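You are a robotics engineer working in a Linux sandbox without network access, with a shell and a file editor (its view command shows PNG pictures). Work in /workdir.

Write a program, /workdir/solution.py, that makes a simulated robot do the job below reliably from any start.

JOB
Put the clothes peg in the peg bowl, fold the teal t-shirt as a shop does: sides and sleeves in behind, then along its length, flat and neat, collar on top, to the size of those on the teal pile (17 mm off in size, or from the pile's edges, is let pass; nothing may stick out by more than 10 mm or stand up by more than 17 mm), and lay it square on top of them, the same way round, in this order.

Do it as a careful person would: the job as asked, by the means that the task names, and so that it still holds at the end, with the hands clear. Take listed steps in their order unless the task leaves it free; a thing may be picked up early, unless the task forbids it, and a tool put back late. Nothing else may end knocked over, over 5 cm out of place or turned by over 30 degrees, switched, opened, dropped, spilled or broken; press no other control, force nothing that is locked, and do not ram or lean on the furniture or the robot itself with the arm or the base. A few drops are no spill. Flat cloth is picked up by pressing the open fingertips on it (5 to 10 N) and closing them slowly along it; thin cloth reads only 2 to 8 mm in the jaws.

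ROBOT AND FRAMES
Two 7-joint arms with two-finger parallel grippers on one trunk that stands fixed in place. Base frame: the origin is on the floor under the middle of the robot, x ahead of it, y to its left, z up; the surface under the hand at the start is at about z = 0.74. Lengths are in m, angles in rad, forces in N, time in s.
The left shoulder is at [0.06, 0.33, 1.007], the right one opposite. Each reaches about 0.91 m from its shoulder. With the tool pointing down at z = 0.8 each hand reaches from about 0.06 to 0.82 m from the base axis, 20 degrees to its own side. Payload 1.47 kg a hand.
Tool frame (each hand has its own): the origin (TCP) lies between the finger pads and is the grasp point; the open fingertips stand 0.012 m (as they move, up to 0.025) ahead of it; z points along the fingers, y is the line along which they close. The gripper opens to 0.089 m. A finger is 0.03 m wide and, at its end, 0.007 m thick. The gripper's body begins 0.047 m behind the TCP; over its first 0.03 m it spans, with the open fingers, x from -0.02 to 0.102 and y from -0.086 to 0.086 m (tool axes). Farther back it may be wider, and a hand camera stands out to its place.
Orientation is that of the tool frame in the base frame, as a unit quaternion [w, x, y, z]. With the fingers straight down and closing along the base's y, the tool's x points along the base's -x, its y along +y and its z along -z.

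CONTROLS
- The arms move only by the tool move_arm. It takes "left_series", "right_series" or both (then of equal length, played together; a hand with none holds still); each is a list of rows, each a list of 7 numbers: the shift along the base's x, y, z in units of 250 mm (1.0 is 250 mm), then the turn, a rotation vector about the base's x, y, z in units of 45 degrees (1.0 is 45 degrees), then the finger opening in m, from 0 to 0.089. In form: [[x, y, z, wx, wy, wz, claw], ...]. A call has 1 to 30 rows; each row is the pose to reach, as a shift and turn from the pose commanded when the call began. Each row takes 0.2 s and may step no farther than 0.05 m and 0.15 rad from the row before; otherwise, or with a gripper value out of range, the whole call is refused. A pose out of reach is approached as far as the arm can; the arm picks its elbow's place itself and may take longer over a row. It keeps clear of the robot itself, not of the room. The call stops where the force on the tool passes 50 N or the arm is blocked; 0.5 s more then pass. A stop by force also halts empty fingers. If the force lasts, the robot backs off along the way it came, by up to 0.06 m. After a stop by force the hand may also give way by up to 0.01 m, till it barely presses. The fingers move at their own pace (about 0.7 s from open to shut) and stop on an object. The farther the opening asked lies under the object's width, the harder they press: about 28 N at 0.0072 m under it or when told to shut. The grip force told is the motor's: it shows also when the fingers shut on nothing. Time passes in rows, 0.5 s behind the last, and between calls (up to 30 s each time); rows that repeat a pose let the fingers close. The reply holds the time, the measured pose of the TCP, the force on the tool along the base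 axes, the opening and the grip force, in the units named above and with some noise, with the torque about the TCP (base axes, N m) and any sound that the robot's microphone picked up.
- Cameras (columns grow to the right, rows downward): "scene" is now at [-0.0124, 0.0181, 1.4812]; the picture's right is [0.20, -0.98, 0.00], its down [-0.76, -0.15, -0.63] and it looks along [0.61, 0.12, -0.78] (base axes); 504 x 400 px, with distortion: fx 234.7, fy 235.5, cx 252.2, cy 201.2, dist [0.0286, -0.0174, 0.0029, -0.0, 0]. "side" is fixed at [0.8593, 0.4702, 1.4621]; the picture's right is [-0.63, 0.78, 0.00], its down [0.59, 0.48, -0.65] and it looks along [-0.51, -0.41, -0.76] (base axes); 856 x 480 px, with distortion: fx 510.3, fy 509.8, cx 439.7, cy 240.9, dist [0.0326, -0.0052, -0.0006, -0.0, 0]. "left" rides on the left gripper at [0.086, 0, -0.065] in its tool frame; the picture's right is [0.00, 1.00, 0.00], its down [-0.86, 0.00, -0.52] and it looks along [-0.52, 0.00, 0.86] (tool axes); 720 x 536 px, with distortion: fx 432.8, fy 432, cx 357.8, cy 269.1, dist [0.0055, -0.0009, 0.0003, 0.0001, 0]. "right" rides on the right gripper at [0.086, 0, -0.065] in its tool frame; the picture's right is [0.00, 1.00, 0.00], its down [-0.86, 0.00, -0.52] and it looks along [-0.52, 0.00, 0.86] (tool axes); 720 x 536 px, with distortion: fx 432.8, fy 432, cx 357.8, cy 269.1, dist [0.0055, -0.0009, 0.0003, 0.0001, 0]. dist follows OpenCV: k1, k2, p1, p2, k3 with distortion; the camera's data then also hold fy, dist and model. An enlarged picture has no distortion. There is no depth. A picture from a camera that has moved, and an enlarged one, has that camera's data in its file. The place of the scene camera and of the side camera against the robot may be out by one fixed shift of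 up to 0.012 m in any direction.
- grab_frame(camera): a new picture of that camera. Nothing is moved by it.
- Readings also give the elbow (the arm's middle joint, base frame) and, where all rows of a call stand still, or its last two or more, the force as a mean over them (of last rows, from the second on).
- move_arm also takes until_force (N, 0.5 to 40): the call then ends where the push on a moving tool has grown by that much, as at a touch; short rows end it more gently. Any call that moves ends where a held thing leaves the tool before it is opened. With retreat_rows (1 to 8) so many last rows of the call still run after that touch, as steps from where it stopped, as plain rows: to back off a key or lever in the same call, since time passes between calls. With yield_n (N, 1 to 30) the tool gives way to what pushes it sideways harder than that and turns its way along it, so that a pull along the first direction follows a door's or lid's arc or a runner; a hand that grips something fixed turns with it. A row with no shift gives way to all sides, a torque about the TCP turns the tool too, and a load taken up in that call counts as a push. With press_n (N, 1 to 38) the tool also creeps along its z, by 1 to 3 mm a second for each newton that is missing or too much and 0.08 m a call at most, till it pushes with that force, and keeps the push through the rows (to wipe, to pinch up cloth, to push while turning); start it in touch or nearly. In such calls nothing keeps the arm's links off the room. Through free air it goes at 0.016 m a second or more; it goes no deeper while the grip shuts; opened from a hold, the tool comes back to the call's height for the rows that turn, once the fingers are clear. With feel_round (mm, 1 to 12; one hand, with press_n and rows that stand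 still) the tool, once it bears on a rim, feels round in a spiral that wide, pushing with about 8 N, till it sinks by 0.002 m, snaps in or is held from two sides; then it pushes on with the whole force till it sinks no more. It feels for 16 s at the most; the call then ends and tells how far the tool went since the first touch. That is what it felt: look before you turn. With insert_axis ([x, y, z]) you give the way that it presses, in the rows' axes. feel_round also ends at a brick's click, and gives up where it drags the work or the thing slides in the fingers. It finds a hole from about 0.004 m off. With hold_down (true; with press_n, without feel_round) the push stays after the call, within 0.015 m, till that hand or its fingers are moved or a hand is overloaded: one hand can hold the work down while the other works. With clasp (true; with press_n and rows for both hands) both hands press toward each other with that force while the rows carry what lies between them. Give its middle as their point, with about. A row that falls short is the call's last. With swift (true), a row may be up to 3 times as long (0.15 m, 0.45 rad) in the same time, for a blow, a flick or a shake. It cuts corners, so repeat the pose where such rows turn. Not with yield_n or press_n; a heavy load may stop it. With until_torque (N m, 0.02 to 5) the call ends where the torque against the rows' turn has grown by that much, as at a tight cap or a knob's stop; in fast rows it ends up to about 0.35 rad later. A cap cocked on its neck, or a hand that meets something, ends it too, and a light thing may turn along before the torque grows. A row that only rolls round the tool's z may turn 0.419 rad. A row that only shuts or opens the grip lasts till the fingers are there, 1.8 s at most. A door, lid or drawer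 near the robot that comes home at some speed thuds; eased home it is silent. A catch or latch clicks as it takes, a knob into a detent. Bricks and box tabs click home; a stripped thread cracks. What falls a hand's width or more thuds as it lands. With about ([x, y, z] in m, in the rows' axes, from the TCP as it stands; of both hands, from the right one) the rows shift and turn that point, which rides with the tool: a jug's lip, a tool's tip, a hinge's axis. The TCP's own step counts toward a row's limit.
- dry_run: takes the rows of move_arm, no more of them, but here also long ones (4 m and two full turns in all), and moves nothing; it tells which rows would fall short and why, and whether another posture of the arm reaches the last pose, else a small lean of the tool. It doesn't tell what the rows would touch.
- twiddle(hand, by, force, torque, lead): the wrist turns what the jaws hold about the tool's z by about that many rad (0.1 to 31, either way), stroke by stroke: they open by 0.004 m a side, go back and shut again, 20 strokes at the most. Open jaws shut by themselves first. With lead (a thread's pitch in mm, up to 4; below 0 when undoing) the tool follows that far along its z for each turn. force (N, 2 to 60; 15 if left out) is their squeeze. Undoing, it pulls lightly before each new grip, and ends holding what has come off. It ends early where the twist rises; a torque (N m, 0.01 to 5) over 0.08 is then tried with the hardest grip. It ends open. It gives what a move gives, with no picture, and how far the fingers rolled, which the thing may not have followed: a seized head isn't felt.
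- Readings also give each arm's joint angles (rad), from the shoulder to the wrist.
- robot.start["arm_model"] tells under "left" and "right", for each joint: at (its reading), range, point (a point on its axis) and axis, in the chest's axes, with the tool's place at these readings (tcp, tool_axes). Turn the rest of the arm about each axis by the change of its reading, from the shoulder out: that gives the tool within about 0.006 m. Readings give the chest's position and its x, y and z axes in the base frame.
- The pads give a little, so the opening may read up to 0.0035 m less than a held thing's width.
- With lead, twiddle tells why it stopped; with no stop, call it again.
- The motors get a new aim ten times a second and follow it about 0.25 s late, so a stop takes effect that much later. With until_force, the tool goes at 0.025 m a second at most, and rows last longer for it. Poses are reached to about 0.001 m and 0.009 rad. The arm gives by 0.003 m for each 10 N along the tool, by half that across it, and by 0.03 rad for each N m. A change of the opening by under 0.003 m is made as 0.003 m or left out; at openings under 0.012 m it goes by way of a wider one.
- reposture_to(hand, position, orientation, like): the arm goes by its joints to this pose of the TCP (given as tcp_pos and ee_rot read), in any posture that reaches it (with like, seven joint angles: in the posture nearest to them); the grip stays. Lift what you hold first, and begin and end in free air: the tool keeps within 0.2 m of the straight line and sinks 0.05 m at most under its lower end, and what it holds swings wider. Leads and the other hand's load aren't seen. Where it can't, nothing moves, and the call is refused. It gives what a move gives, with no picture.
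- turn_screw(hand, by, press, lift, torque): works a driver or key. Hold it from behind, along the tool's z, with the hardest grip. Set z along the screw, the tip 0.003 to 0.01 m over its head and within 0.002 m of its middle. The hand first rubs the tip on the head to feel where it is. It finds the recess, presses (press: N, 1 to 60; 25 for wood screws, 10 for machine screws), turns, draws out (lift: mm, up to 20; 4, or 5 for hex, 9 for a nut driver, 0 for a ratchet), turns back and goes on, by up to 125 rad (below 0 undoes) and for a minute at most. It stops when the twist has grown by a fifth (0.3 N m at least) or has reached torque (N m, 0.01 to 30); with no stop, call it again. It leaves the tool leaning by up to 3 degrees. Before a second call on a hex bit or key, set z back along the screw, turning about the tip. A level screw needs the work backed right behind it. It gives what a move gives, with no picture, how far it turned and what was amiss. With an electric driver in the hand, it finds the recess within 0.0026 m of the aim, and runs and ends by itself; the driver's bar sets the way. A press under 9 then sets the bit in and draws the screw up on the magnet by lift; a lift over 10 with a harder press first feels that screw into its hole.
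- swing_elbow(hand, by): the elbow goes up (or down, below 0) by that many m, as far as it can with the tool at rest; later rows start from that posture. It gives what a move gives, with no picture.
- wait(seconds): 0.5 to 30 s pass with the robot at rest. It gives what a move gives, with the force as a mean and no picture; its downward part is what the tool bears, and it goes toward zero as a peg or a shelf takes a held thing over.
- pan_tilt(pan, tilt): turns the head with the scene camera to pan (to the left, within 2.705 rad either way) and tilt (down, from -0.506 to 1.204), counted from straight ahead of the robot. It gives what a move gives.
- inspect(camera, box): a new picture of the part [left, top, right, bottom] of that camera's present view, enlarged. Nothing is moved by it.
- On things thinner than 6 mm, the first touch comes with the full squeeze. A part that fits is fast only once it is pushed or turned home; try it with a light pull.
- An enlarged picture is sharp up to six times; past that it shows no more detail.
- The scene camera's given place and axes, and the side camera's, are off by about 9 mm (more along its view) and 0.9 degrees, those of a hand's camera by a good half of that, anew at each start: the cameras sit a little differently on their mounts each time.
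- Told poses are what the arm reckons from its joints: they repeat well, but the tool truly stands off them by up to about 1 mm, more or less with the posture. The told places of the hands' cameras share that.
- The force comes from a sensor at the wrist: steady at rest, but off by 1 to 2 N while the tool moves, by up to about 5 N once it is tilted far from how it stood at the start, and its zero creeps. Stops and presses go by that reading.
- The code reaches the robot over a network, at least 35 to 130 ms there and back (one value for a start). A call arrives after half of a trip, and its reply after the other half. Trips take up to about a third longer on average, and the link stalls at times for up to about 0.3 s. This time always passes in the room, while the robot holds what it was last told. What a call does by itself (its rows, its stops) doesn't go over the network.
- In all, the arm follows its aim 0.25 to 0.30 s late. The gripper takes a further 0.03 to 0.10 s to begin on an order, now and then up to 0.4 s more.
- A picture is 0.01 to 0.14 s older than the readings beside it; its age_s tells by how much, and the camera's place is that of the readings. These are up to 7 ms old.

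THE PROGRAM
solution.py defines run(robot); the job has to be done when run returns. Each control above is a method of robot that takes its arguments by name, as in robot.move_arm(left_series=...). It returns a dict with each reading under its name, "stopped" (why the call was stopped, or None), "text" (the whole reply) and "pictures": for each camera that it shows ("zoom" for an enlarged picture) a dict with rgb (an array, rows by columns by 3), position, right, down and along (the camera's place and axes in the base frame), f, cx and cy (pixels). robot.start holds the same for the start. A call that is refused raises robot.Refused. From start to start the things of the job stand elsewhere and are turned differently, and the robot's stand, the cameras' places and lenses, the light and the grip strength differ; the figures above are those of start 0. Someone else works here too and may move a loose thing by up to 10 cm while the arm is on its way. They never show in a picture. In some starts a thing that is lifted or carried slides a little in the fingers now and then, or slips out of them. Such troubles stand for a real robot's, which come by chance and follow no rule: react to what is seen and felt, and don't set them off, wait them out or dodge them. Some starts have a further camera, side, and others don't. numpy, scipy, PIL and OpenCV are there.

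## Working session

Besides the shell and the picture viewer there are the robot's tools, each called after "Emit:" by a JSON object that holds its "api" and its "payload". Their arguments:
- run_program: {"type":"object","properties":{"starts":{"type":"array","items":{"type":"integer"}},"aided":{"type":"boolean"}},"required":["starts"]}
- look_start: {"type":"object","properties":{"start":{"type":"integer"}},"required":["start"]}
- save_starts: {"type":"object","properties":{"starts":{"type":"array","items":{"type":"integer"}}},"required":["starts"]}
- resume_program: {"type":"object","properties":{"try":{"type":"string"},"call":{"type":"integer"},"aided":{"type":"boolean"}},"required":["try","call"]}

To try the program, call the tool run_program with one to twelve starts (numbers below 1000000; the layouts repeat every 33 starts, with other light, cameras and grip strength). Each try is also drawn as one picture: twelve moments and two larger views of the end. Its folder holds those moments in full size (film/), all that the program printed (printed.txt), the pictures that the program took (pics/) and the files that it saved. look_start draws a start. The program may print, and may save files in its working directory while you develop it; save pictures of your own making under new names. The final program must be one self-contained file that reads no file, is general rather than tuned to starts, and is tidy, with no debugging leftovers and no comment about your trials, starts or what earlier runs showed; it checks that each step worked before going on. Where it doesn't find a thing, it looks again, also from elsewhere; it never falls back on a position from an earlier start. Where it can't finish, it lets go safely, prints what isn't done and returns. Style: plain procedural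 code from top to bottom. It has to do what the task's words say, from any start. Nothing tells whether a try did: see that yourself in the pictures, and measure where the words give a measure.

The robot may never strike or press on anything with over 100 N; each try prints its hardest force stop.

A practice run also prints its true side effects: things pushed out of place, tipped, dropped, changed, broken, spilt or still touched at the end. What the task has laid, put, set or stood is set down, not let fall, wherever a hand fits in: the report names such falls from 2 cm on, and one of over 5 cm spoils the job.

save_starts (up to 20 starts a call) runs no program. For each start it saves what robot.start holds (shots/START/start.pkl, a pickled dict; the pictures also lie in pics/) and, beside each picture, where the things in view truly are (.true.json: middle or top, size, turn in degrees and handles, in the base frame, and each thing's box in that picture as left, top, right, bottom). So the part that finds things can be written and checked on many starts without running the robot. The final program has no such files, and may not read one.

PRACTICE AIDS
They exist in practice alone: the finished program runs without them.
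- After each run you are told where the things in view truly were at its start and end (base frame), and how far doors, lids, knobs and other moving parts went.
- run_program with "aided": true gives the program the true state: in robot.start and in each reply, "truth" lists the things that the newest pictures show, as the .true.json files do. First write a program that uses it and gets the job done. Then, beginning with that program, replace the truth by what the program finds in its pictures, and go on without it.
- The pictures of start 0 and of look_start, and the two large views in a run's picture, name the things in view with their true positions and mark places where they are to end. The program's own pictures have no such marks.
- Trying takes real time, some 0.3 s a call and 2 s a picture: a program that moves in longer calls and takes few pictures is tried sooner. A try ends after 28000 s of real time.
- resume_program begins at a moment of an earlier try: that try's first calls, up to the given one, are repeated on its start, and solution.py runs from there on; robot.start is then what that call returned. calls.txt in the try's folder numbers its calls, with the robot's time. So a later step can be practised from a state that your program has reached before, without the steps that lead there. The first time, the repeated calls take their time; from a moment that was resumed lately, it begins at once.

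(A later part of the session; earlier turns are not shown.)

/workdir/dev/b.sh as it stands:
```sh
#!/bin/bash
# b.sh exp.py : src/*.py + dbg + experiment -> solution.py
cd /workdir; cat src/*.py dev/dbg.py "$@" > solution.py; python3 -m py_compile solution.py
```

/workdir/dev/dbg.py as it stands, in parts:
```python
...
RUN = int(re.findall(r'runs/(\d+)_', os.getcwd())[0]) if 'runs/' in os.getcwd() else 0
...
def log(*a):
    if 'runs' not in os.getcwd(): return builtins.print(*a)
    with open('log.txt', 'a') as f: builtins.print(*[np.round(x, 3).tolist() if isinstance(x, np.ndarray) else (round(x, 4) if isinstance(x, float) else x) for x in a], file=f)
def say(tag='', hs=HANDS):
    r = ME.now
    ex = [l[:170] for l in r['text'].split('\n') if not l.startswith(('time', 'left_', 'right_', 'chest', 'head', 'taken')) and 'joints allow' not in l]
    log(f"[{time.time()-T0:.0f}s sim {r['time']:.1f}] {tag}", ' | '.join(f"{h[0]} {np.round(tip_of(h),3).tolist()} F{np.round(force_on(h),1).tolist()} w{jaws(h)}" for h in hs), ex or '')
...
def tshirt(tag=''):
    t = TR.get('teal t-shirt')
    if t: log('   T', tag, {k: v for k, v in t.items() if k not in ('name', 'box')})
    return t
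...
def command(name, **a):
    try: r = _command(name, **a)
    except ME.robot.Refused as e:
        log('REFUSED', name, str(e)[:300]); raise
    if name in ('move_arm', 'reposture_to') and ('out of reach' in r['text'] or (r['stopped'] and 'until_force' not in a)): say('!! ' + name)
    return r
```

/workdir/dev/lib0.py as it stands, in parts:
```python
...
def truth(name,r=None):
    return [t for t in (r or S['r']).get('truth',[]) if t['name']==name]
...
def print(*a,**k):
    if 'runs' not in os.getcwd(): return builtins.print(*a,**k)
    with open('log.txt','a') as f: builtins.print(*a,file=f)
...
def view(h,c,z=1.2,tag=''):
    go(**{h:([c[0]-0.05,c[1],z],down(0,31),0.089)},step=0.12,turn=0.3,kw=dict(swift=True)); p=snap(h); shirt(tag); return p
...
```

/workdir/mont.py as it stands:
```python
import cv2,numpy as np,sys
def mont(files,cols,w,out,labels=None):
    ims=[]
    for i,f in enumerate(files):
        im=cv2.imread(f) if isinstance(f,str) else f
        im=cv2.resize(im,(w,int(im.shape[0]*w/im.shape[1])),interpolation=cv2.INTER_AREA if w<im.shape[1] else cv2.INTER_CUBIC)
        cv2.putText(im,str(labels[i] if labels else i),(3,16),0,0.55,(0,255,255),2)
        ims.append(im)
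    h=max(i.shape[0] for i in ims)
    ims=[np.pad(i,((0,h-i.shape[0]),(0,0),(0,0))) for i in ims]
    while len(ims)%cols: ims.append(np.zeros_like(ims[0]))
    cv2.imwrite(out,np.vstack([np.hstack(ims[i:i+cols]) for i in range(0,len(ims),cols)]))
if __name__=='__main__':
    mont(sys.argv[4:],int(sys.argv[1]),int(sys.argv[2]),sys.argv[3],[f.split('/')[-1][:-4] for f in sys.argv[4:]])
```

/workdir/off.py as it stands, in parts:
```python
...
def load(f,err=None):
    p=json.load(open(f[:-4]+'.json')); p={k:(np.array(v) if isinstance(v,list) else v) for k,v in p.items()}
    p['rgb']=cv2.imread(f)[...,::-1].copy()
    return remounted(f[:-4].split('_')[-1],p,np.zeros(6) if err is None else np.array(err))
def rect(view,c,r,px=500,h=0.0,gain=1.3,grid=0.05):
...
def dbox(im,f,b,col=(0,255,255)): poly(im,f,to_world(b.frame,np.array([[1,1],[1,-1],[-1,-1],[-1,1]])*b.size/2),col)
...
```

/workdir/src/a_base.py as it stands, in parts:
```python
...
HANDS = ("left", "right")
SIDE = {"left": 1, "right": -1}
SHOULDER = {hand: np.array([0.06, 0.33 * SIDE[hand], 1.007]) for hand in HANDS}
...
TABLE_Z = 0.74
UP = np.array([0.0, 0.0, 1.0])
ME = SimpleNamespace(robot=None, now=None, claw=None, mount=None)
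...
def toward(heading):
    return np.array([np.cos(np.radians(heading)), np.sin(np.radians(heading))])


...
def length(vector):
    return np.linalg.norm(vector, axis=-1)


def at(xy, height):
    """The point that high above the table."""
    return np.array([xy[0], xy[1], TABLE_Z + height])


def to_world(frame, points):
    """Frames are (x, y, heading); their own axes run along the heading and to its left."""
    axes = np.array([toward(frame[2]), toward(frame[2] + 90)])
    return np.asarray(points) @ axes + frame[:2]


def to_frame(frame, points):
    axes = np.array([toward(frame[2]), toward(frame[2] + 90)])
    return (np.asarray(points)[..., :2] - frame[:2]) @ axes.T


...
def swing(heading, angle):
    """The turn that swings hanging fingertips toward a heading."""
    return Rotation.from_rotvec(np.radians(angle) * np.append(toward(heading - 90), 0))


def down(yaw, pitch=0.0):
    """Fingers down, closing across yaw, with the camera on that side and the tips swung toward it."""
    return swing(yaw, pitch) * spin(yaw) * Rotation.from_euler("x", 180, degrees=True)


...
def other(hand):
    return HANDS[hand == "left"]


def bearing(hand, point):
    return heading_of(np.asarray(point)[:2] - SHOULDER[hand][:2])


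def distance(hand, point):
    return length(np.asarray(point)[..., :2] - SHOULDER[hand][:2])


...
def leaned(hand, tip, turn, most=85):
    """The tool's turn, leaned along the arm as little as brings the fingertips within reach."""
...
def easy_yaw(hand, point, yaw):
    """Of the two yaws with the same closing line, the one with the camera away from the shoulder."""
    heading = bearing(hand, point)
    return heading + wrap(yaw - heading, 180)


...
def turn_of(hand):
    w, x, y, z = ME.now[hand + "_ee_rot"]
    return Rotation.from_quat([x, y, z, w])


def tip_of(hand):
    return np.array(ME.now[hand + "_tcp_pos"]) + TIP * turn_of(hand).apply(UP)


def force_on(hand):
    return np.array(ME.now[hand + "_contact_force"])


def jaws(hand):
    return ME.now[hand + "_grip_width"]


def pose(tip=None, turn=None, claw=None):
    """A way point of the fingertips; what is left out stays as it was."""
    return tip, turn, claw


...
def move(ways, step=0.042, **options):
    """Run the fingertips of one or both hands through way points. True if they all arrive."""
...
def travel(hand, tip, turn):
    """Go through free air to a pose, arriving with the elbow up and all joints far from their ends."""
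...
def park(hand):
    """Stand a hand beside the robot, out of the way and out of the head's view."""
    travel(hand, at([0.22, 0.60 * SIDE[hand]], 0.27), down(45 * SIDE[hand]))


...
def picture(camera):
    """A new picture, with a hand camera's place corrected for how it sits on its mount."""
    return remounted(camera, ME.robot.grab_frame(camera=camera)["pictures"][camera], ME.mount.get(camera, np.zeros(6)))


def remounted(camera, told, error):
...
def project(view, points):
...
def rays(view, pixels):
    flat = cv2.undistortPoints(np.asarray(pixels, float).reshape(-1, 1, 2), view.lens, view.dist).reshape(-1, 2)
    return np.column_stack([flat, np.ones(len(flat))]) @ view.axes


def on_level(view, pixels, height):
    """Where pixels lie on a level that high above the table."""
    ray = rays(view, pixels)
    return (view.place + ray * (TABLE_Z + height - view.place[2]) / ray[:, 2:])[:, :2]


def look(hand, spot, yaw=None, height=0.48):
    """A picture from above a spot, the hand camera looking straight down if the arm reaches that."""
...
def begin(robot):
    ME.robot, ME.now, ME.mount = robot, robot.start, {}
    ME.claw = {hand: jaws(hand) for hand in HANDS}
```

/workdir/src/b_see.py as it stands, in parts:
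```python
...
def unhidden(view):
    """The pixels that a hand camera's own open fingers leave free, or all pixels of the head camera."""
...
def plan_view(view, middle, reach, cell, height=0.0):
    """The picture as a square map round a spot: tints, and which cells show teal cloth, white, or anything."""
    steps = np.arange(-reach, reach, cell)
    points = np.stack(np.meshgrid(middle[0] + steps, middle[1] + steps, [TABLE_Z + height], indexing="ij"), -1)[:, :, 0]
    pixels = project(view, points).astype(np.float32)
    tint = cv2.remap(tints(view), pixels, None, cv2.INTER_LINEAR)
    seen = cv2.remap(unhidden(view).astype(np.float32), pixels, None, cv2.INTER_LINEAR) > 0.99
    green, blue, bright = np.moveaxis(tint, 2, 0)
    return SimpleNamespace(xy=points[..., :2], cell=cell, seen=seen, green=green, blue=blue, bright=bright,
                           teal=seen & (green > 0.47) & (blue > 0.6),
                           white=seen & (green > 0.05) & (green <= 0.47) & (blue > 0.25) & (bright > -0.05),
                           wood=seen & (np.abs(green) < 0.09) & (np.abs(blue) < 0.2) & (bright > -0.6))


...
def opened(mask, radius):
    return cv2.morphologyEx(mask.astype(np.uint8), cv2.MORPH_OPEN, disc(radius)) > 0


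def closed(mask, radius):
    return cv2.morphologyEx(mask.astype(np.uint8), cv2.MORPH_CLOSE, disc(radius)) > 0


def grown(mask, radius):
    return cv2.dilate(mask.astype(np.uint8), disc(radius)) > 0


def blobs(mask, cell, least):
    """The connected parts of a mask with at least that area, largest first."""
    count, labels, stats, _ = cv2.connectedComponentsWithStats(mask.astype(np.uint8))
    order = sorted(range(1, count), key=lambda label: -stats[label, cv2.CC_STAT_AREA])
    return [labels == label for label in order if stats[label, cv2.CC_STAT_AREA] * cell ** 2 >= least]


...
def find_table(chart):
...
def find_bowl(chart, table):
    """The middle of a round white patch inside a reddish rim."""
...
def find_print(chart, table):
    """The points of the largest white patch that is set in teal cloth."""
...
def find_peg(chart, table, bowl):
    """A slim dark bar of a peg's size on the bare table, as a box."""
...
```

```bash
cd /workdir; cat > dev/x1.py <<'E'
def run(robot):
    begin(robot)
    for h in HANDS: park(h)
    v=picture('scene'); ch=plan_view(v,(0.7,0.2),1.2,0.004); hi=plan_view(v,(0.7,0.2),1.2,0.004,0.04)
    tb=find_table(ch); bowl=find_bowl(hi,tb); pr=find_print(hi,tb).mean(0); peg=find_peg(ch,tb,bowl)
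    pile=pr+[0.07,0]
    for h in HANDS:
        spot=pr+(SHOULDER[h][:2]-pr)*max(0,1-0.6/distance(h,pr))
        b=bearing(h,spot)
        for dy,hh in ((-70,0.40),(0,0.52),(70,0.40)):
            look(h,spot,b+dy,hh); say('look',[h]); log(ME.now[h+'_joint angles'])
        look(h,pile,None,0.36); say('pile',[h])
        if h=='left':
            look(h,peg.frame[:2],None,0.3)
            look(h,TR['teal t-shirt']['centre'][:2],None,0.4)
        park(h)
    pickle.dump(TR,open('truth.pkl','wb'))
E
dev/b.sh dev/x1.py
```

```text
(no output)
```

Emit:
{"api": "run_program", "payload": {"starts": [12,15,16,18,22,23,29,58], "aided": true}}

```text
start 12: the program ran to its end; ended at 41 s after 27 calls; force stops 0; side effects: none; picture: runs/022_start12/film.png
truly, at the start (base frame, m): clothes peg middle [0.554, 0.239, 0.746], turned 94.0 degrees; peg bowl middle [0.49, -0.061, 0.763], turned -7.0 degrees; teal t-shirt middle [0.691, 0.379, 0.766], its own corners (two of the hem, then the upper outer ends) [[0.707, 0.369, 0.741], [0.687, 0.432, 0.741], [0.673, 0.472, 0.745], [0.739, 0.293, 0.741]], the middle of its top edge [0.716, 0.491, 0.741], 24% lying open
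truly, at the end (base frame, m): clothes peg middle [0.554, 0.239, 0.746], turned 94.0 degrees; peg bowl middle [0.49, -0.061, 0.763], turned -7.0 degrees; teal t-shirt middle [0.691, 0.379, 0.766], its own corners (two of the hem, then the upper outer ends) [[0.707, 0.369, 0.741], [0.687, 0.432, 0.741], [0.673, 0.472, 0.745], [0.739, 0.293, 0.741]], the middle of its top edge [0.716, 0.491, 0.741], 24% lying open

start 15: the program ran to its end; ended at 43 s after 27 calls; force stops 0; side effects: none; picture: runs/022_start15/film.png
truly, at the start (base frame, m): clothes peg middle [0.453, -0.193, 0.746], turned 74.0 degrees; peg bowl middle [0.423, -0.37, 0.763], turned 65.0 degrees; teal t-shirt middle [0.605, 0.035, 0.766], its own corners (two of the hem, then the upper outer ends) [[0.619, 0.022, 0.741], [0.608, 0.088, 0.741], [0.601, 0.129, 0.745], [0.639, -0.058, 0.741]], the middle of its top edge [0.647, 0.142, 0.741], 24% lying open
truly, at the end (base frame, m): clothes peg middle [0.453, -0.193, 0.746], turned 74.0 degrees; peg bowl middle [0.423, -0.37, 0.763], turned 65.0 degrees; teal t-shirt middle [0.605, 0.035, 0.766], its own corners (two of the hem, then the upper outer ends) [[0.619, 0.022, 0.741], [0.608, 0.088, 0.741], [0.601, 0.129, 0.745], [0.639, -0.058, 0.741]], the middle of its top edge [0.647, 0.142, 0.741], 24% lying open

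start 16: the program ran to its end; ended at 43 s after 27 calls; force stops 0; side effects: none; picture: runs/022_start16/film.png
truly, at the start (base frame, m): clothes peg middle [0.594, 0.16, 0.746], turned 130.0 degrees; peg bowl middle [0.456, 0.038, 0.763], turned -96.0 degrees; teal t-shirt middle [0.628, 0.398, 0.766], its own corners (two of the hem, then the upper outer ends) [[0.646, 0.393, 0.741], [0.609, 0.448, 0.741], [0.585, 0.483, 0.745], [0.698, 0.328, 0.741]], the middle of its top edge [0.622, 0.513, 0.741], 24% lying open; folded teal t-shirt middle [0.79, 0.01, 0.771], turned -75.0 degrees
truly, at the end (base frame, m): clothes peg middle [0.594, 0.16, 0.746], turned 130.0 degrees; peg bowl middle [0.456, 0.038, 0.763], turned -96.0 degrees; teal t-shirt middle [0.628, 0.398, 0.766], its own corners (two of the hem, then the upper outer ends) [[0.646, 0.393, 0.741], [0.609, 0.448, 0.741], [0.585, 0.483, 0.745], [0.698, 0.328, 0.741]], the middle of its top edge [0.622, 0.513, 0.741], 24% lying open; tool pack middle [0.51, -0.775, 0.752], turned -2.0 degrees

start 18: the program ran to its end; ended at 45 s after 27 calls; force stops 0; side effects: none; picture: runs/022_start18/film.png
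truly, at the start (base frame, m): clothes peg middle [0.418, 0.306, 0.746], turned 53.0 degrees; peg bowl middle [0.379, 0.014, 0.763], turned -78.0 degrees; teal t-shirt middle [0.523, 0.397, 0.766], its own corners (two of the hem, then the upper outer ends) [[0.542, 0.393, 0.741], [0.501, 0.445, 0.741], [0.475, 0.478, 0.745], [0.598, 0.332, 0.741]], the middle of its top edge [0.508, 0.511, 0.741], 24% lying open; folded teal t-shirt middle [0.681, 0.01, 0.771], turned -74.0 degrees; folded teal t-shirt middle [0.691, 0.022, 0.75], turned -77.0 degrees
truly, at the end (base frame, m): clothes peg middle [0.418, 0.306, 0.746], turned 53.0 degrees; peg bowl middle [0.379, 0.014, 0.763], turned -78.0 degrees; teal t-shirt middle [0.523, 0.397, 0.766], its own corners (two of the hem, then the upper outer ends) [[0.542, 0.393, 0.741], [0.501, 0.445, 0.741], [0.475, 0.478, 0.745], [0.598, 0.332, 0.741]], the middle of its top edge [0.508, 0.511, 0.741], 24% lying open

start 22: the program ran to its end; ended at 44 s after 25 calls; force stops 0; side effects: none; picture: runs/022_start22/film.png
truly, at the start (base frame, m): clothes peg middle [0.334, 0.274, 0.746], turned -164.0 degrees; peg bowl middle [0.263, 0.034, 0.763], turned 146.0 degrees; teal t-shirt middle [0.424, 0.444, 0.766], its own corners (two of the hem, then the upper outer ends) [[0.438, 0.432, 0.741], [0.425, 0.498, 0.741], [0.416, 0.539, 0.745], [0.462, 0.354, 0.741]], the middle of its top edge [0.461, 0.553, 0.741], 24% lying open; folded teal t-shirt middle [0.559, 0.137, 0.771], turned -122.0 degrees; folded teal t-shirt middle [0.568, 0.139, 0.75], turned -124.0 degrees
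truly, at the end (base frame, m): clothes peg middle [0.334, 0.274, 0.746], turned -164.0 degrees; peg bowl middle [0.263, 0.034, 0.763], turned 146.0 degrees; teal t-shirt middle [0.424, 0.444, 0.766], its own corners (two of the hem, then the upper outer ends) [[0.438, 0.432, 0.741], [0.425, 0.498, 0.741], [0.416, 0.539, 0.745], [0.462, 0.354, 0.741]], the middle of its top edge [0.461, 0.553, 0.741], 24% lying open; tool pack middle [0.36, -0.725, 0.752], turned -2.0 degrees; slip pot middle [0.395, -0.805, 0.76], turned -90.0 degrees; wrapped clay block middle [0.295, -0.86, 0.759], turned -86.0 degrees; slip pot middle [0.39, -0.89, 0.76], turned -90.0 degrees

start 23: the program ran to its end; ended at 46 s after 27 calls; force stops 0; side effects: none; picture: runs/022_start23/film.png
truly, at the start (base frame, m): clothes peg middle [0.333, 0.377, 0.746], turned -102.0 degrees; peg bowl middle [0.304, 0.243, 0.763], turned 107.0 degrees; teal t-shirt middle [0.484, 0.686, 0.766], its own corners (two of the hem, then the upper outer ends) [[0.502, 0.687, 0.741], [0.449, 0.727, 0.741], [0.415, 0.752, 0.745], [0.573, 0.644, 0.741]], the middle of its top edge [0.439, 0.792, 0.741], 24% lying open; folded teal t-shirt middle [0.574, 0.405, 0.771], turned -104.0 degrees; folded teal t-shirt middle [0.583, 0.405, 0.75], turned -106.0 degrees
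truly, at the end (base frame, m): clothes peg middle [0.333, 0.377, 0.746], turned -102.0 degrees; peg bowl middle [0.304, 0.243, 0.763], turned 107.0 degrees; teal t-shirt middle [0.484, 0.686, 0.766], its own corners (two of the hem, then the upper outer ends) [[0.502, 0.687, 0.741], [0.449, 0.727, 0.741], [0.415, 0.752, 0.745], [0.573, 0.644, 0.741]], the middle of its top edge [0.439, 0.792, 0.741], 24% lying open; wrapped clay block middle [0.345, -0.61, 0.759], turned -86.0 degrees; slip pot middle [0.44, -0.64, 0.76], turned -90.0 degrees; slip pot middle [0.445, -0.555, 0.76], turned -90.0 degrees; tool pack middle [0.41, -0.475, 0.752], turned -2.0 degrees; brown carton left bottom flap middle [0.365, -0.79, 0.748], turned to 0.0 degrees (shut 90.0, open 0.0); brown carton front bottom flap middle [0.361, -0.825, 0.742], turned to 0.0 degrees (shut 90.0, open 0.0); brown carton left wall middle [0.45, -0.79, 0.748], turned to 2.0 degrees (shut 90.0, open 0.0); brown carton middle [0.45, -0.825, 0.742], turned -90.0 degrees
truly, parts that move: brown carton left bottom flap turns from 90 (shut) to 0 (open) degrees: 0 at the start, 0 to 0 on the way, 0 at the end; brown carton front bottom flap turns from 90 (shut) to 0 (open) degrees: 0 at the start, 0 to 0 on the way, 0 at the end; brown carton left wall turns from 90 (shut) to 0 (open) degrees: 2 at the start, 2 to 2 on the way, 2 at the end

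start 29: the program ran to its end; ended at 44 s after 27 calls; force stops 0; side effects: none; picture: runs/022_start29/film.png
truly, at the start (base frame, m): clothes peg middle [0.382, -0.087, 0.746], turned -93.0 degrees; peg bowl middle [0.341, -0.202, 0.763], turned -89.0 degrees; teal t-shirt middle [0.484, 0.192, 0.766], its own corners (two of the hem, then the upper outer ends) [[0.501, 0.183, 0.741], [0.477, 0.245, 0.741], [0.461, 0.284, 0.745], [0.538, 0.109, 0.741]], the middle of its top edge [0.503, 0.306, 0.741], 24% lying open; folded teal t-shirt middle [0.62, -0.206, 0.771], turned -56.0 degrees; folded teal t-shirt middle [0.624, -0.201, 0.75], turned -59.0 degrees
truly, at the end (base frame, m): clothes peg middle [0.382, -0.087, 0.746], turned -93.0 degrees; peg bowl middle [0.341, -0.202, 0.763], turned -89.0 degrees; teal t-shirt middle [0.484, 0.192, 0.766], its own corners (two of the hem, then the upper outer ends) [[0.501, 0.183, 0.741], [0.477, 0.245, 0.741], [0.461, 0.284, 0.745], [0.538, 0.109, 0.741]], the middle of its top edge [0.503, 0.306, 0.741], 24% lying open

start 58: the program ran to its end; ended at 42 s after 27 calls; force stops 0; side effects: none; picture: runs/022_start58/film.png
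truly, at the start (base frame, m): clothes peg middle [0.476, -0.195, 0.746], turned -96.0 degrees; peg bowl middle [0.387, -0.428, 0.763], turned 103.0 degrees; teal t-shirt middle [0.549, 0.022, 0.766], its own corners (two of the hem, then the upper outer ends) [[0.564, 0.011, 0.741], [0.546, 0.075, 0.741], [0.534, 0.116, 0.745], [0.594, -0.066, 0.741]], the middle of its top edge [0.577, 0.133, 0.741], 24% lying open
truly, at the end (base frame, m): clothes peg middle [0.476, -0.195, 0.746], turned -96.0 degrees; peg bowl middle [0.387, -0.428, 0.763], turned 103.0 degrees; teal t-shirt middle [0.549, 0.022, 0.766], its own corners (two of the hem, then the upper outer ends) [[0.564, 0.011, 0.741], [0.546, 0.075, 0.741], [0.534, 0.116, 0.745], [0.594, -0.066, 0.741]], the middle of its top edge [0.577, 0.133, 0.741], 24% lying open
```

```bash
cd /workdir; cut -c1-200 runs/022_start12/log.txt; grep -E '!!|REFUSED' runs/022*/log.txt | cut -c1-330 | head; python3 mont.py 5 360 v/a.png $(ls runs/022_start12/pics/*.png | tail -10) $(ls runs/022_start58/pics/*.png | tail -10)
```

```text
[7s sim 11.1] look l [0.629, 0.169, 1.02] F[0.4, 0.1, 0.3] w0.0888 
[-0.197, 0.318, 0.309, 1.543, 0.471, 1.257, -1.587]
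[10s sim 13.8] look l [0.604, 0.15, 1.139] F[0.5, -0.4, 0.7] w0.0888 
[0.283, -0.119, 0.035, 1.834, 0.003, 0.881, -0.007]
[12s sim 16.5] look l [0.613, 0.12, 1.019] F[0.1, -0.2, 0.0] w0.0888 
[0.782, 0.312, -0.243, 1.545, -0.496, 1.26, 1.6]
[14s sim 18.8] pile l [0.75, 0.124, 0.979] F[0.0, -0.2, 0.5] w0.0888 
[22s sim 29.7] look r [0.531, 0.027, 1.019] F[-0.2, -0.3, -0.4] w0.0888 
[1.056, 0.318, -0.23, 1.532, -0.492, 1.276, 1.6]
[24s sim 32.4] look r [0.531, -0.005, 1.14] F[-0.1, -0.2, -0.7] w0.0888 
[0.637, -0.12, -0.031, 1.836, -0.002, 0.88, -0.002]
[27s sim 35.1] look r [0.561, -0.016, 1.02] F[0.4, 0.0, -0.6] w0.0888 
[0.08, 0.318, 0.318, 1.543, 0.468, 1.257, -1.583]
[29s sim 37.5] pile r [0.74, 0.093, 0.978] F[0.2, -0.8, -0.6] w0.0888 
```

View /workdir/v/a.png

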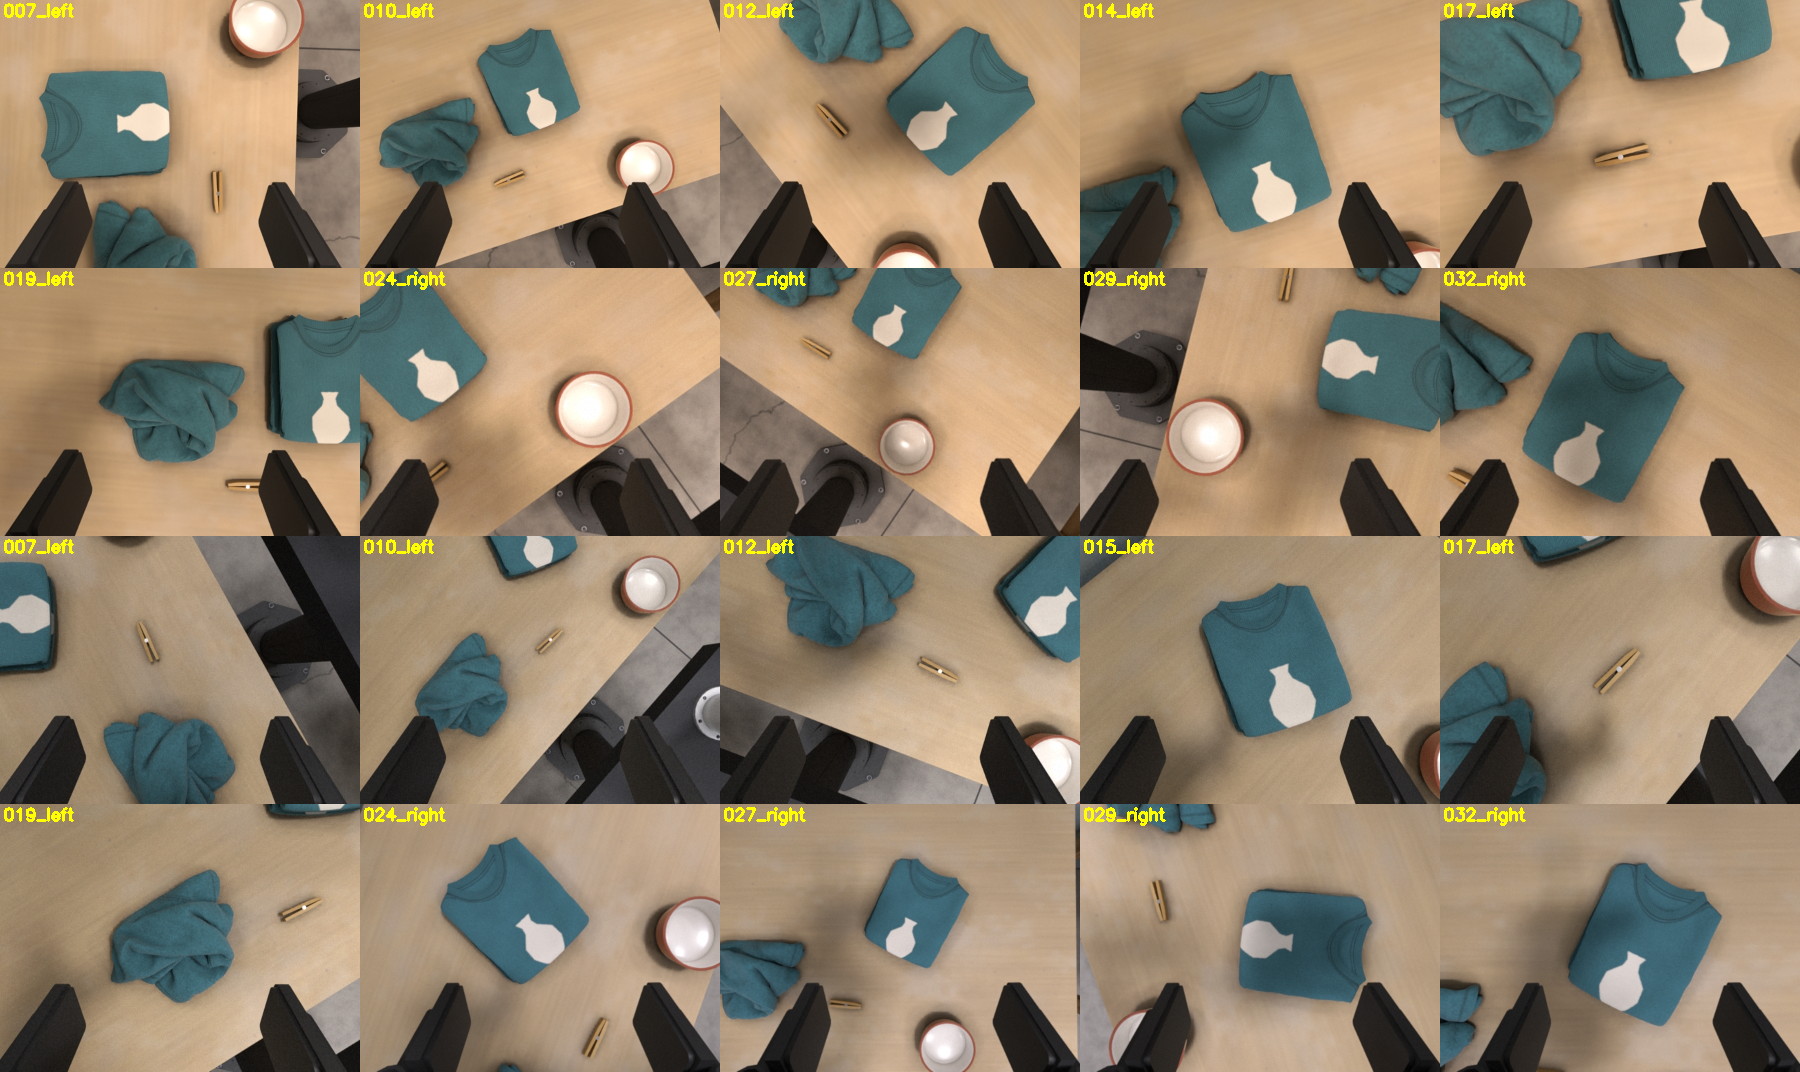

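```bash
cd /workdir; cat > src/c_calib.py <<'E'


# ---------------------------------------------------------------- camera mounts

def ray_gaps(first, second, pixels1, pixels2):
    """By how much the rays through paired pixels miss each other, and where they come nearest."""
    ray1, ray2 = rays(first, pixels1), rays(second, pixels2)
    across, base = np.cross(ray1, ray2), second.place - first.place
    depth = np.sum(np.cross(base, ray2) * across, 1) / np.sum(across ** 2, 1)
    return across @ base / length(across), first.place + ray1 * depth[:, None]


def landmarks(view):
    """Distinct spots in a hand camera's picture that lie on or near the table."""
    grey = np.log(view.rgb.astype(np.float32).mean(2) + 10)
    grey = np.uint8(np.clip(128 + 250 * (grey - cv2.GaussianBlur(grey, (0, 0), 12)), 0, 255))
    spots, looks = cv2.SIFT_create(2500, contrastThreshold=0.025).detectAndCompute(grey, np.uint8(unhidden(view)))
    return np.array([spot.pt for spot in spots]), looks


def mount_error(views):
    """The shift and turn of a hand camera on its mount that make its pictures agree with each other."""
    found, pairs = [landmarks(view) for view in views], []
    for i in range(len(views)):
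        for j in range(i):
            matches = [(a.queryIdx, a.trainIdx) for a, b in cv2.BFMatcher().knnMatch(found[i][1], found[j][1], k=2)
                       if a.distance < 0.8 * b.distance]
            if matches:
                pixels = [found[k][0][index] for k, index in zip((i, j), np.transpose(matches))]
                near = length(on_level(views[i], pixels[0], 0.02) - on_level(views[j], pixels[1], 0.02)) < 0.05
                if near.any():
                    pairs.append((i, j, pixels[0][near], pixels[1][near]))
    if sum(len(pair[2]) for pair in pairs) < 30:
        return None

    def misfit(error):
        fixed = [remounted(view.camera, view.told, error) for view in views]
        gaps = [ray_gaps(fixed[i], fixed[j], a, b)[0] for i, j, a, b in pairs]
        return np.concatenate([*gaps, 0.0005 * error / np.repeat([0.004, 0.007], 3)])

    error = np.zeros(6)
    for scale in (0.004, 0.001, 0.0004):
        error = least_squares(misfit, error, loss="soft_l1" if scale > 0.002 else "cauchy", f_scale=scale, x_scale=0.005).x
    return error
E
cat > t2.py <<'E'
from off import *
import time
for d in sorted(glob.glob('runs/022*')):
    T=pickle.load(open(d+'/truth.pkl','rb')); P=T['folded teal t-shirt']
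    fr=np.array([*P['centre'][:2],P['yaw']+90])
    for h in HANDS:
        fs=sorted(glob.glob(d+f'/pics/*_{h}.png'))[1:]
        t=time.time(); vs=[load(f) for f in fs[:4]]; e=mount_error(vs)
        if e is None: print(d,h,'none'); continue
        out=[]
        for err in (None,e):
            o=[]
            for f in fs[:4]:
                v=load(f,err); ch=plan_view(v,fr[:2],0.2,0.001,0.042); pr=find_print(ch,box([*fr],[2,2]))
                if pr is not None and len(pr)>3300: o.append(to_frame(fr,pr.mean(0))*1000)
            out.append(np.round(o,0).astype(int).tolist())
        print(d[-7:],h[0],np.round(e[:3]*1000,1),np.round(np.degrees(e[3:]),2),round(time.time()-t,1),out[0],'->',out[1])
E
python3 t2.py
```

```text
start12 l [-0.   0.7 61.8] [ 0.36  0.27 -0.55] 1.1 [[-73, 3], [-76, 5], [-71, 4]] -> []
start12 r [0.1 0.3 0.4] [-0.11  0.59  0.02] 1.2 [[-80, 0]] -> [[-70, 5], [-76, 0]]
start15 l [ 3.3 -5.1 -0. ] [-0.    0.28  0.17] 1.1 [[-73, 9]] -> [[-75, 2]]
start15 r [-4.   2.5 -0.4] [0.14 0.03 0.15] 1.1 [[-77, 0], [-73, -3], [-70, -8]] -> [[-73, 1], [-73, 1], [-70, -3]]
start16 l [ 0.7  0.2 -0.3] [-0.47 -0.63  0.74] 1.2 [[-82, 1], [-76, -4], [-72, -6]] -> [[-79, 1], [-78, 1], [-73, -1]]
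start16 r [0.1 0.4 0.2] [ 0.47  0.59 -0.21] 1.1 [] -> []
start18 l [-0.2  0.2  0.1] [-0.1   0.06  0.65] 1.1 [[-74, 2], [-72, 2], [-69, 0]] -> [[-74, 3], [-74, 3], [-70, 1]]
start18 r [ 0.1  0.5 -0.2] [0.03 0.16 0.45] 1.1 [[-73, -1]] -> [[-74, -2]]
start22 l [-0.3  0.9  0.2] [0.11 0.38 0.33] 1.0 [[-73, 4]] -> [[-72, 1]]
start22 r [-0.5  1.7 -0.3] [ 0.16 -0.08 -0.05] 1.1 [[-69, 1], [-75, 2]] -> [[-71, 1], [-75, 1]]
start23 l [   0.2    1.3 -197.8] [-0.05 -0.32  0.83] 1.2 [[-73, 0], [-70, 1]] -> [[-70, -2], [-100, -20]]
start23 r [ 0.3  0.8 -1. ] [-0.03 -0.48  0.14] 1.1 [] -> []
start29 l [-0.2  0.8 -0.1] [0.79 0.02 0.3 ] 1.0 [[-71, 9], [-74, 11], [-78, 7], [-72, 3]] -> [[-76, 6], [-74, 4], [-75, 6], [-71, -1]]
start29 r [ -0.2   0.6 149.2] [-0.02  0.46 -2.  ] 1.1 [[-68, 0], [-72, 4]] -> []
start58 l [-0.   0.4  0.3] [-0.42  0.32 -0.3 ] 1.0 [] -> []
start58 r [-5.   1.3  0.4] [ 0.41 -0.28  0.7 ] 1.0 [] -> []
```

```bash
cd /workdir; python3 - <<'E'
s=open('src/c_calib.py').read()
a=s.index('def ray_gaps'); b=s.index('def landmarks')
s=s[:a]+'''def ray_gaps(first, second, pixels1, pixels2):
    """By how much the rays through paired pixels miss each other at a likely height above the table."""
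    gap, lower = (on_level(first, pixels1, height) - on_level(second, pixels2, height) for height in (0.025, 0.0))
    slope = np.column_stack([gap - lower, np.full(len(gap), 0.0005)])
    gap = np.column_stack([gap, np.zeros(len(gap))])
    return gap - slope * (np.sum(gap * slope, 1) / np.sum(slope ** 2, 1))[:, None]


'''+s[b:]
a=s.index('    def misfit')
s=s[:a]+'''    def gaps(error):
        fixed = [remounted(view.camera, view.told, error) for view in views]
        return np.vstack([ray_gaps(fixed[i], fixed[j], a, b) for i, j, a, b in pairs])

    error, usual = np.zeros(6), np.repeat([0.004, 0.007], 3)
    for scale in (0.008, 0.004, 0.002, 0.001, 0.0007, 0.0007):
        weights = 1 / (1 + (length(gaps(error)) / scale) ** 2)
        error = least_squares(lambda e: np.append(gaps(e) * weights[:, None], 0.001 * e / usual), error, x_scale=usual).x
    ME.dbg = (len(weights), (weights > 0.5).sum())
    return error if (weights > 0.5).sum() >= 20 and np.all(np.abs(error) < 4 * usual) else None
'''
open('src/c_calib.py','w').write(s)
s=open('src/b_see.py').read()
s=s.replace("(green > 0.05) & (green <= 0.47) & (blue > 0.25) & (bright > -0.05)","(green > 0.05) & (green <= 0.47) & (blue > 0.2) & (bright > -0.5)")
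open('src/b_see.py','w').write(s)
s=open('t2.py').read()
s=s.replace("vs=[load(f) for f in fs[:4]]","vs=[load(f) for f in fs]").replace("round(time.time()-t,1)","ME.dbg").replace("len(pr)>3300","len(pr)>2000 and ch.seen[length(ch.xy-pr.mean(0))<0.06].all()").replace("to_frame(fr,pr.mean(0))*1000","np.append(to_frame(fr,pr.mean(0))*1000,len(pr)/10)")
open('t2.py','w').write(s)
E
python3 t2.py
```

```text
start12 l [1.6 0.5 4.6] [ 0.35  0.06 -0.41] (932, np.int64(562)) [[-72, 3, 422], [-75, 4, 434], [-77, 2, 402], [-70, 4, 415]] -> [[-74, 2, 410], [-74, 2, 426], [-75, 2, 390], [-68, 1, 398]]
start12 r [ 1.6 -0.   1.7] [-0.07  0.48  0.09] (292, np.int64(29)) [[-68, 7, 465], [-76, 8, 468], [-80, -1, 456], [-77, 6, 416]] -> [[-73, 3, 455], [-74, 2, 464], [-75, -1, 455], [-75, 2, 409]]
start15 l [ 3.8 -5.   2.5] [0.03 0.23 0.4 ] (526, np.int64(202)) [[-72, 9, 433]] -> [[-73, 3, 431]]
start15 r [-4.4  2.8  5.9] [0.17 0.06 0.06] (439, np.int64(290)) [[-76, -1, 427], [-72, -3, 438], [-69, 0, 398], [-71, -4, 422]] -> [[-73, 1, 413], [-72, 1, 426], [-74, 1, 385], [-70, 1, 405]]
start16 l [-4.7  5.   1.4] [ 0.2  -0.07  0.25] (402, np.int64(178)) [[-81, 1, 421], [-75, -4, 432], [-70, 0, 421], [-72, -6, 407]] -> [[-76, 3, 417], [-75, 2, 431], [-76, 3, 419], [-71, 1, 403]]
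start16 r [ 0.8 -1.6  3.5] [ 0.15  0.51 -0.17] (251, np.int64(109)) [[-73, 5, 432], [-78, 5, 437], [-80, -1, 428], [-77, 4, 407]] -> [[-76, 0, 420], [-75, 1, 432], [-76, 1, 424], [-73, 1, 399]]
start18 l [-2.3  1.5  0.8] [0.08 0.32 0.34] (378, np.int64(143)) [[-73, 2, 416], [-71, 3, 432], [-72, 3, 400], [-68, 0, 404]] -> [[-73, 3, 414], [-72, 3, 430], [-73, 3, 399], [-69, 1, 405]]
start18 r [-1.4 -3.4  1.6] [-0.53  0.29  0.09] (396, np.int64(222)) [[-73, 2, 406], [-72, 3, 405], [-74, 2, 403], [-70, 2, 380]] -> [[-73, 1, 402], [-72, 2, 402], [-74, 2, 400], [-69, 2, 376]]
start22 l [ 1.  -0.2  2.9] [-0.05  0.24  0.56] (412, np.int64(147)) [[-70, 2, 438], [-72, 4, 456], [-72, 2, 430]] -> [[-72, 0, 430], [-71, 0, 449], [-71, 1, 422]]
start22 r [-1.1  1.8  5.3] [ 0.19 -0.01 -0.13] (544, np.int64(332)) [[-71, 0, 424], [-71, 1, 408], [-73, 2, 424], [-71, 2, 411]] -> [[-72, 0, 411], [-73, 0, 400], [-73, 0, 413], [-71, 1, 396]]
start23 l [-1.1 -1.1  0.6] [-0.35 -0.06  0.26] (650, np.int64(226)) [[-73, 0, 417], [-69, 1, 436], [-73, 3, 393], [-69, 1, 405]] -> [[-73, 2, 416], [-72, 2, 434], [-74, 2, 394], [-70, 2, 404]]
start23 r [-1.9 -0.5  1.7] [-0.18 -0.27 -0.01] (225, np.int64(73)) [[-70, -1, 406]] -> [[-73, 0, 400]]
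start29 l [-4.  -0.8 -2. ] [0.51 0.45 0.06] (438, np.int64(153)) [[-71, 9, 402], [-74, 10, 416], [-77, 7, 396], [-72, 3, 398]] -> [[-74, 5, 404], [-73, 4, 423], [-73, 6, 406], [-70, 0, 402]]
start29 r [ 5.5 -0.1  4.1] [-0.07 -0.23 -0.45] (479, np.int64(330)) [[-68, 0, 418], [-69, 4, 425], [-75, 5, 408], [-68, 4, 400]] -> [[-72, 1, 408], [-71, 1, 419], [-72, 1, 399], [-70, -1, 392]]
start58 l [2.9 1.6 1.5] [-0.29 -0.06 -0.2 ] (534, np.int64(216)) [[-71, 3, 422]] -> [[-75, 2, 417]]
start58 r [-6.3  1.4  0.9] [ 0.43 -0.13  0.4 ] (386, np.int64(198)) [[-79, -4, 412], [-72, -7, 431], [-68, 0, 389], [-69, -5, 406]] -> [[-73, 0, 410], [-73, 1, 430], [-75, 0, 387], [-71, 2, 401]]
```

```bash
cd /workdir; sed -i 's/for height in (0.025, 0.0))/for height in (0.035, 0.01))/; s/np.full(len(gap), 0.0005)/np.full(len(gap), 0.0003)/' src/c_calib.py; cat > t3.py <<'E'
from off import *
ims=[]
for d,h in (('runs/022_start58','right'),('runs/022_start12','left'),('runs/022_start23','left')):
    T=pickle.load(open(d+'/truth.pkl','rb')); P=T['folded teal t-shirt']; L=T['folded teal t-shirt low']
    fs=sorted(glob.glob(d+f'/pics/*_{h}.png'))[1:]; e=mount_error([load(f) for f in fs]); print(np.round(e[:3]*1000,1))
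    im,f=rect(load(fs[3],e),P['centre'][:2],0.16,600,0.034,gain=1.6,grid=0)
    dbox(im,f,box([*P['centre'][:2],P['yaw']+90],[0.229,0.189])); dbox(im,f,box([*L['centre'][:2],L['yaw']+90],[0.229,0.189]),(0,0,255)); ims.append(im)
mont(ims,3,600,'v/a.png')
E
python3 t3.py
```

```text
[-6.   1.4 -1.7]
[ 1.7  0.5 -1. ]
[-1.1 -1.3 -2. ]
```

View /workdir/v/a.png

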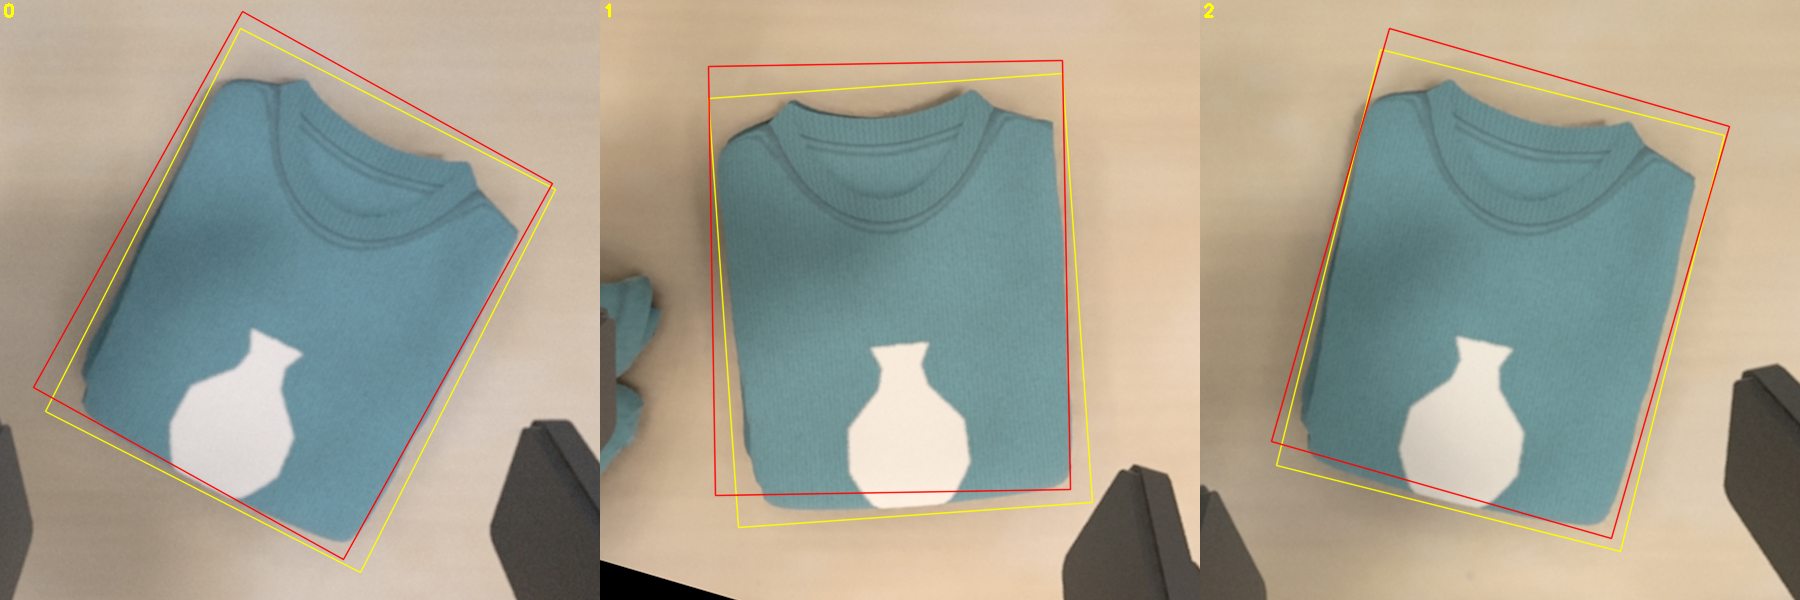

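```bash
cd /workdir; sed -i 's/for height in (0.035, 0.01))/for height in (0.03, 0.005))/' src/c_calib.py
cat > src/d_cloth.py <<'E'


# ---------------------------------------------------------------- handling cloth

def cloth_outline(view, near, height=0.004):
    """The border of the teal cloth nearest to a spot, and whether the picture shows all of it."""
    chart = plan_view(view, near, 0.55, 0.0015, height)
    cloth = ndimage.binary_fill_holes(closed(chart.teal | (opened(chart.white, 3) & grown(chart.teal, 30)), 1))
    parts = blobs(opened(cloth, 2), chart.cell, 0.004)
    if not parts:
        return None, False
    part = min(parts, key=lambda blob: np.percentile(length(chart.xy[blob] - near), 10))
    border = max(cv2.findContours(part.astype(np.uint8), cv2.RETR_EXTERNAL, cv2.CHAIN_APPROX_NONE)[0], key=len)[:, 0]
    return chart.xy[border[:, 1], border[:, 0]], bool(chart.seen[grown(part, 3)].all())


def extreme(outline, near, heading, within=0.06):
    """The outline's point round a spot that lies farthest along a heading."""
    gaps = length(outline - near)
    close = outline[gaps < max(within, gaps.min() + 0.02)]
    depth = close @ toward(heading)
    return close[depth > depth.max() - 0.002].mean(0)


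def holds(hand):
    return ME.claw[hand] == 0 and jaws(hand) > 0.0012


def pinch(hand, edge, inward, bite=0.022, width=0.04, press=5, yaw=None, height=0.0):
    """Set one fingertip on the cloth, that far in from its edge, and shut the other against it."""
    into = np.append(toward(inward), 0)
    tip = at(edge, height + 0.009) + into * (bite - width / 2)
    turn = leaned(hand, tip, down(easy_yaw(hand, edge, inward + 90) if yaw is None else yaw))
    travel(hand, tip + 0.11 * UP, turn)
    move({hand: [pose(tip + 0.05 * UP, turn, width), pose(tip)]})
    closing = [pose(tip + into * (width - max(gap, 0.004)) / 2, claw=gap) for gap in np.linspace(width, 0, 5)[1:]]
    move({hand: [pose(tip)] * 3 + closing}, press_n=press)
    return holds(hand)
E
cat > dev/x2.py <<'E'
def m58():
    ME.mount={'left':np.array([.0029,.0016,0,*np.radians([-.29,-.06,-.2])]),'right':np.array([-.0061,.0014,0,*np.radians([.43,-.13,.4])])}
def zoom(cam,c,r,h=0.0):
    v=TR.get('v'+cam) if cam=='side' else None
    if v is None: v=TR['v'+cam]=picture(cam)
    uv=project(v,np.array([[c[0]+a,c[1]+b,TABLE_Z+h] for a in(-r,r) for b in(-r,r)])); H,W=v.rgb.shape[:2]
    ME.robot.inspect(camera=cam,box=[int(max(0,uv[:,0].min())),int(max(0,uv[:,1].min())),int(min(W,uv[:,0].max())),int(min(H,uv[:,1].max()))])
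def stretch(limit=0.05,df=2.0):
    u=tip_of('left')-tip_of('right'); u/=length(u); f0=(force_on('left')-force_on('right'))@u
    for i in range(int(limit/0.008)):
        move({'left':[pose(tip_of('left')+0.008*u)]}); say('str')
        if (force_on('left')-force_on('right'))@u<f0-df: break
    return length(tip_of('left')-tip_of('right'))
E
cat > dev/x3.py <<'E'
def run(robot):
    begin(robot); m58(); V=RUN-23
    park('right')
    v=look('left',(0.56,0.07),0); o,whole=cloth_outline(v,np.array([0.55,0.07])); log(whole)
    C={'left':extreme(o,np.array([0.36,0.22]),135),'right':extreme(o,np.array([0.36,-0.09]),-135)}; log(C)
    for h in HANDS:
        log(pinch(h,C[h],-45*SIDE[h],bite=0.026)); say('pinch',[h])
    T={h:turn_of(h) for h in HANDS}
    fr=np.array([0.38,0.09,0]); span=0.25
    def both(u,z,lean=0):
        out={}
        for h in HANDS:
            tip=at(to_world(fr,[u,SIDE[h]*span/2]),z); out[h]=pose(tip,leaned(h,tip,swing(0,lean)*T[h]))
        return out
    def path(pts): 
        w=[both(*p) for p in pts]; return {h:[x[h] for x in w] for h in HANDS}
    move(path([(0.05,0.15),(0.2,0.35),(0.3,0.48,20)])); say('up')
    span=stretch()-0.003; fr[1]=tip_of('right')[1]+span/2
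    picture('scene'); tshirt(); picture('side')
    move(path([(0.45,0.48,30)]),step=0.03); command('wait',seconds=0.8)
    move(path([(0.43,0.43,30),(0.34,0.34,30),(0.22,0.22,25),(0.10,0.09,20),(0.04,0.03,20),(0,0.005,20)]),step=0.035); say('laid'); picture('side')
    move({h:[pose(tip_of(h)+0.01*np.append(toward(135*SIDE[h]),0),claw=0.024),pose(tip_of(h)+0.03*np.append(toward(135*SIDE[h]),0.2)),pose(tip_of(h)+0.05*np.append(toward(135*SIDE[h]),2))] for h in HANDS})
    park('right'); look('left',(0.6,0.09),0); tshirt(); zoom('side',(0.6,0.09),0.25)
E
dev/b.sh dev/x2.py dev/x3.py; cat > tv.py <<'E'
"""tv.py cx cy r px cols files... : rectified views (start-58 mounts if 58 in path)"""
from off import *
c=list(map(float,sys.argv[1:3])); r=float(sys.argv[3]); px=int(sys.argv[4]); ims=[]
for f in sys.argv[6:]:
    e=np.array([.0029,.0016,0,*np.radians([-.29,-.06,-.2])]) if 'start58' in f and 'left' in f else None
    if f.endswith(('left.png','right.png')): ims.append(rect(load(f,e),c,r,px,0.004)[0])
    else: im=cv2.imread(f); ims.append(cv2.resize(im,(px,im.shape[0]*px//im.shape[1]),interpolation=cv2.INTER_AREA))
mont(ims,int(sys.argv[5]),px,'v/a.png',[f.split('/')[1][:3]+':'+f.split('/')[-1][:-4] for f in sys.argv[6:]])
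E
```

```text
(no output)
```

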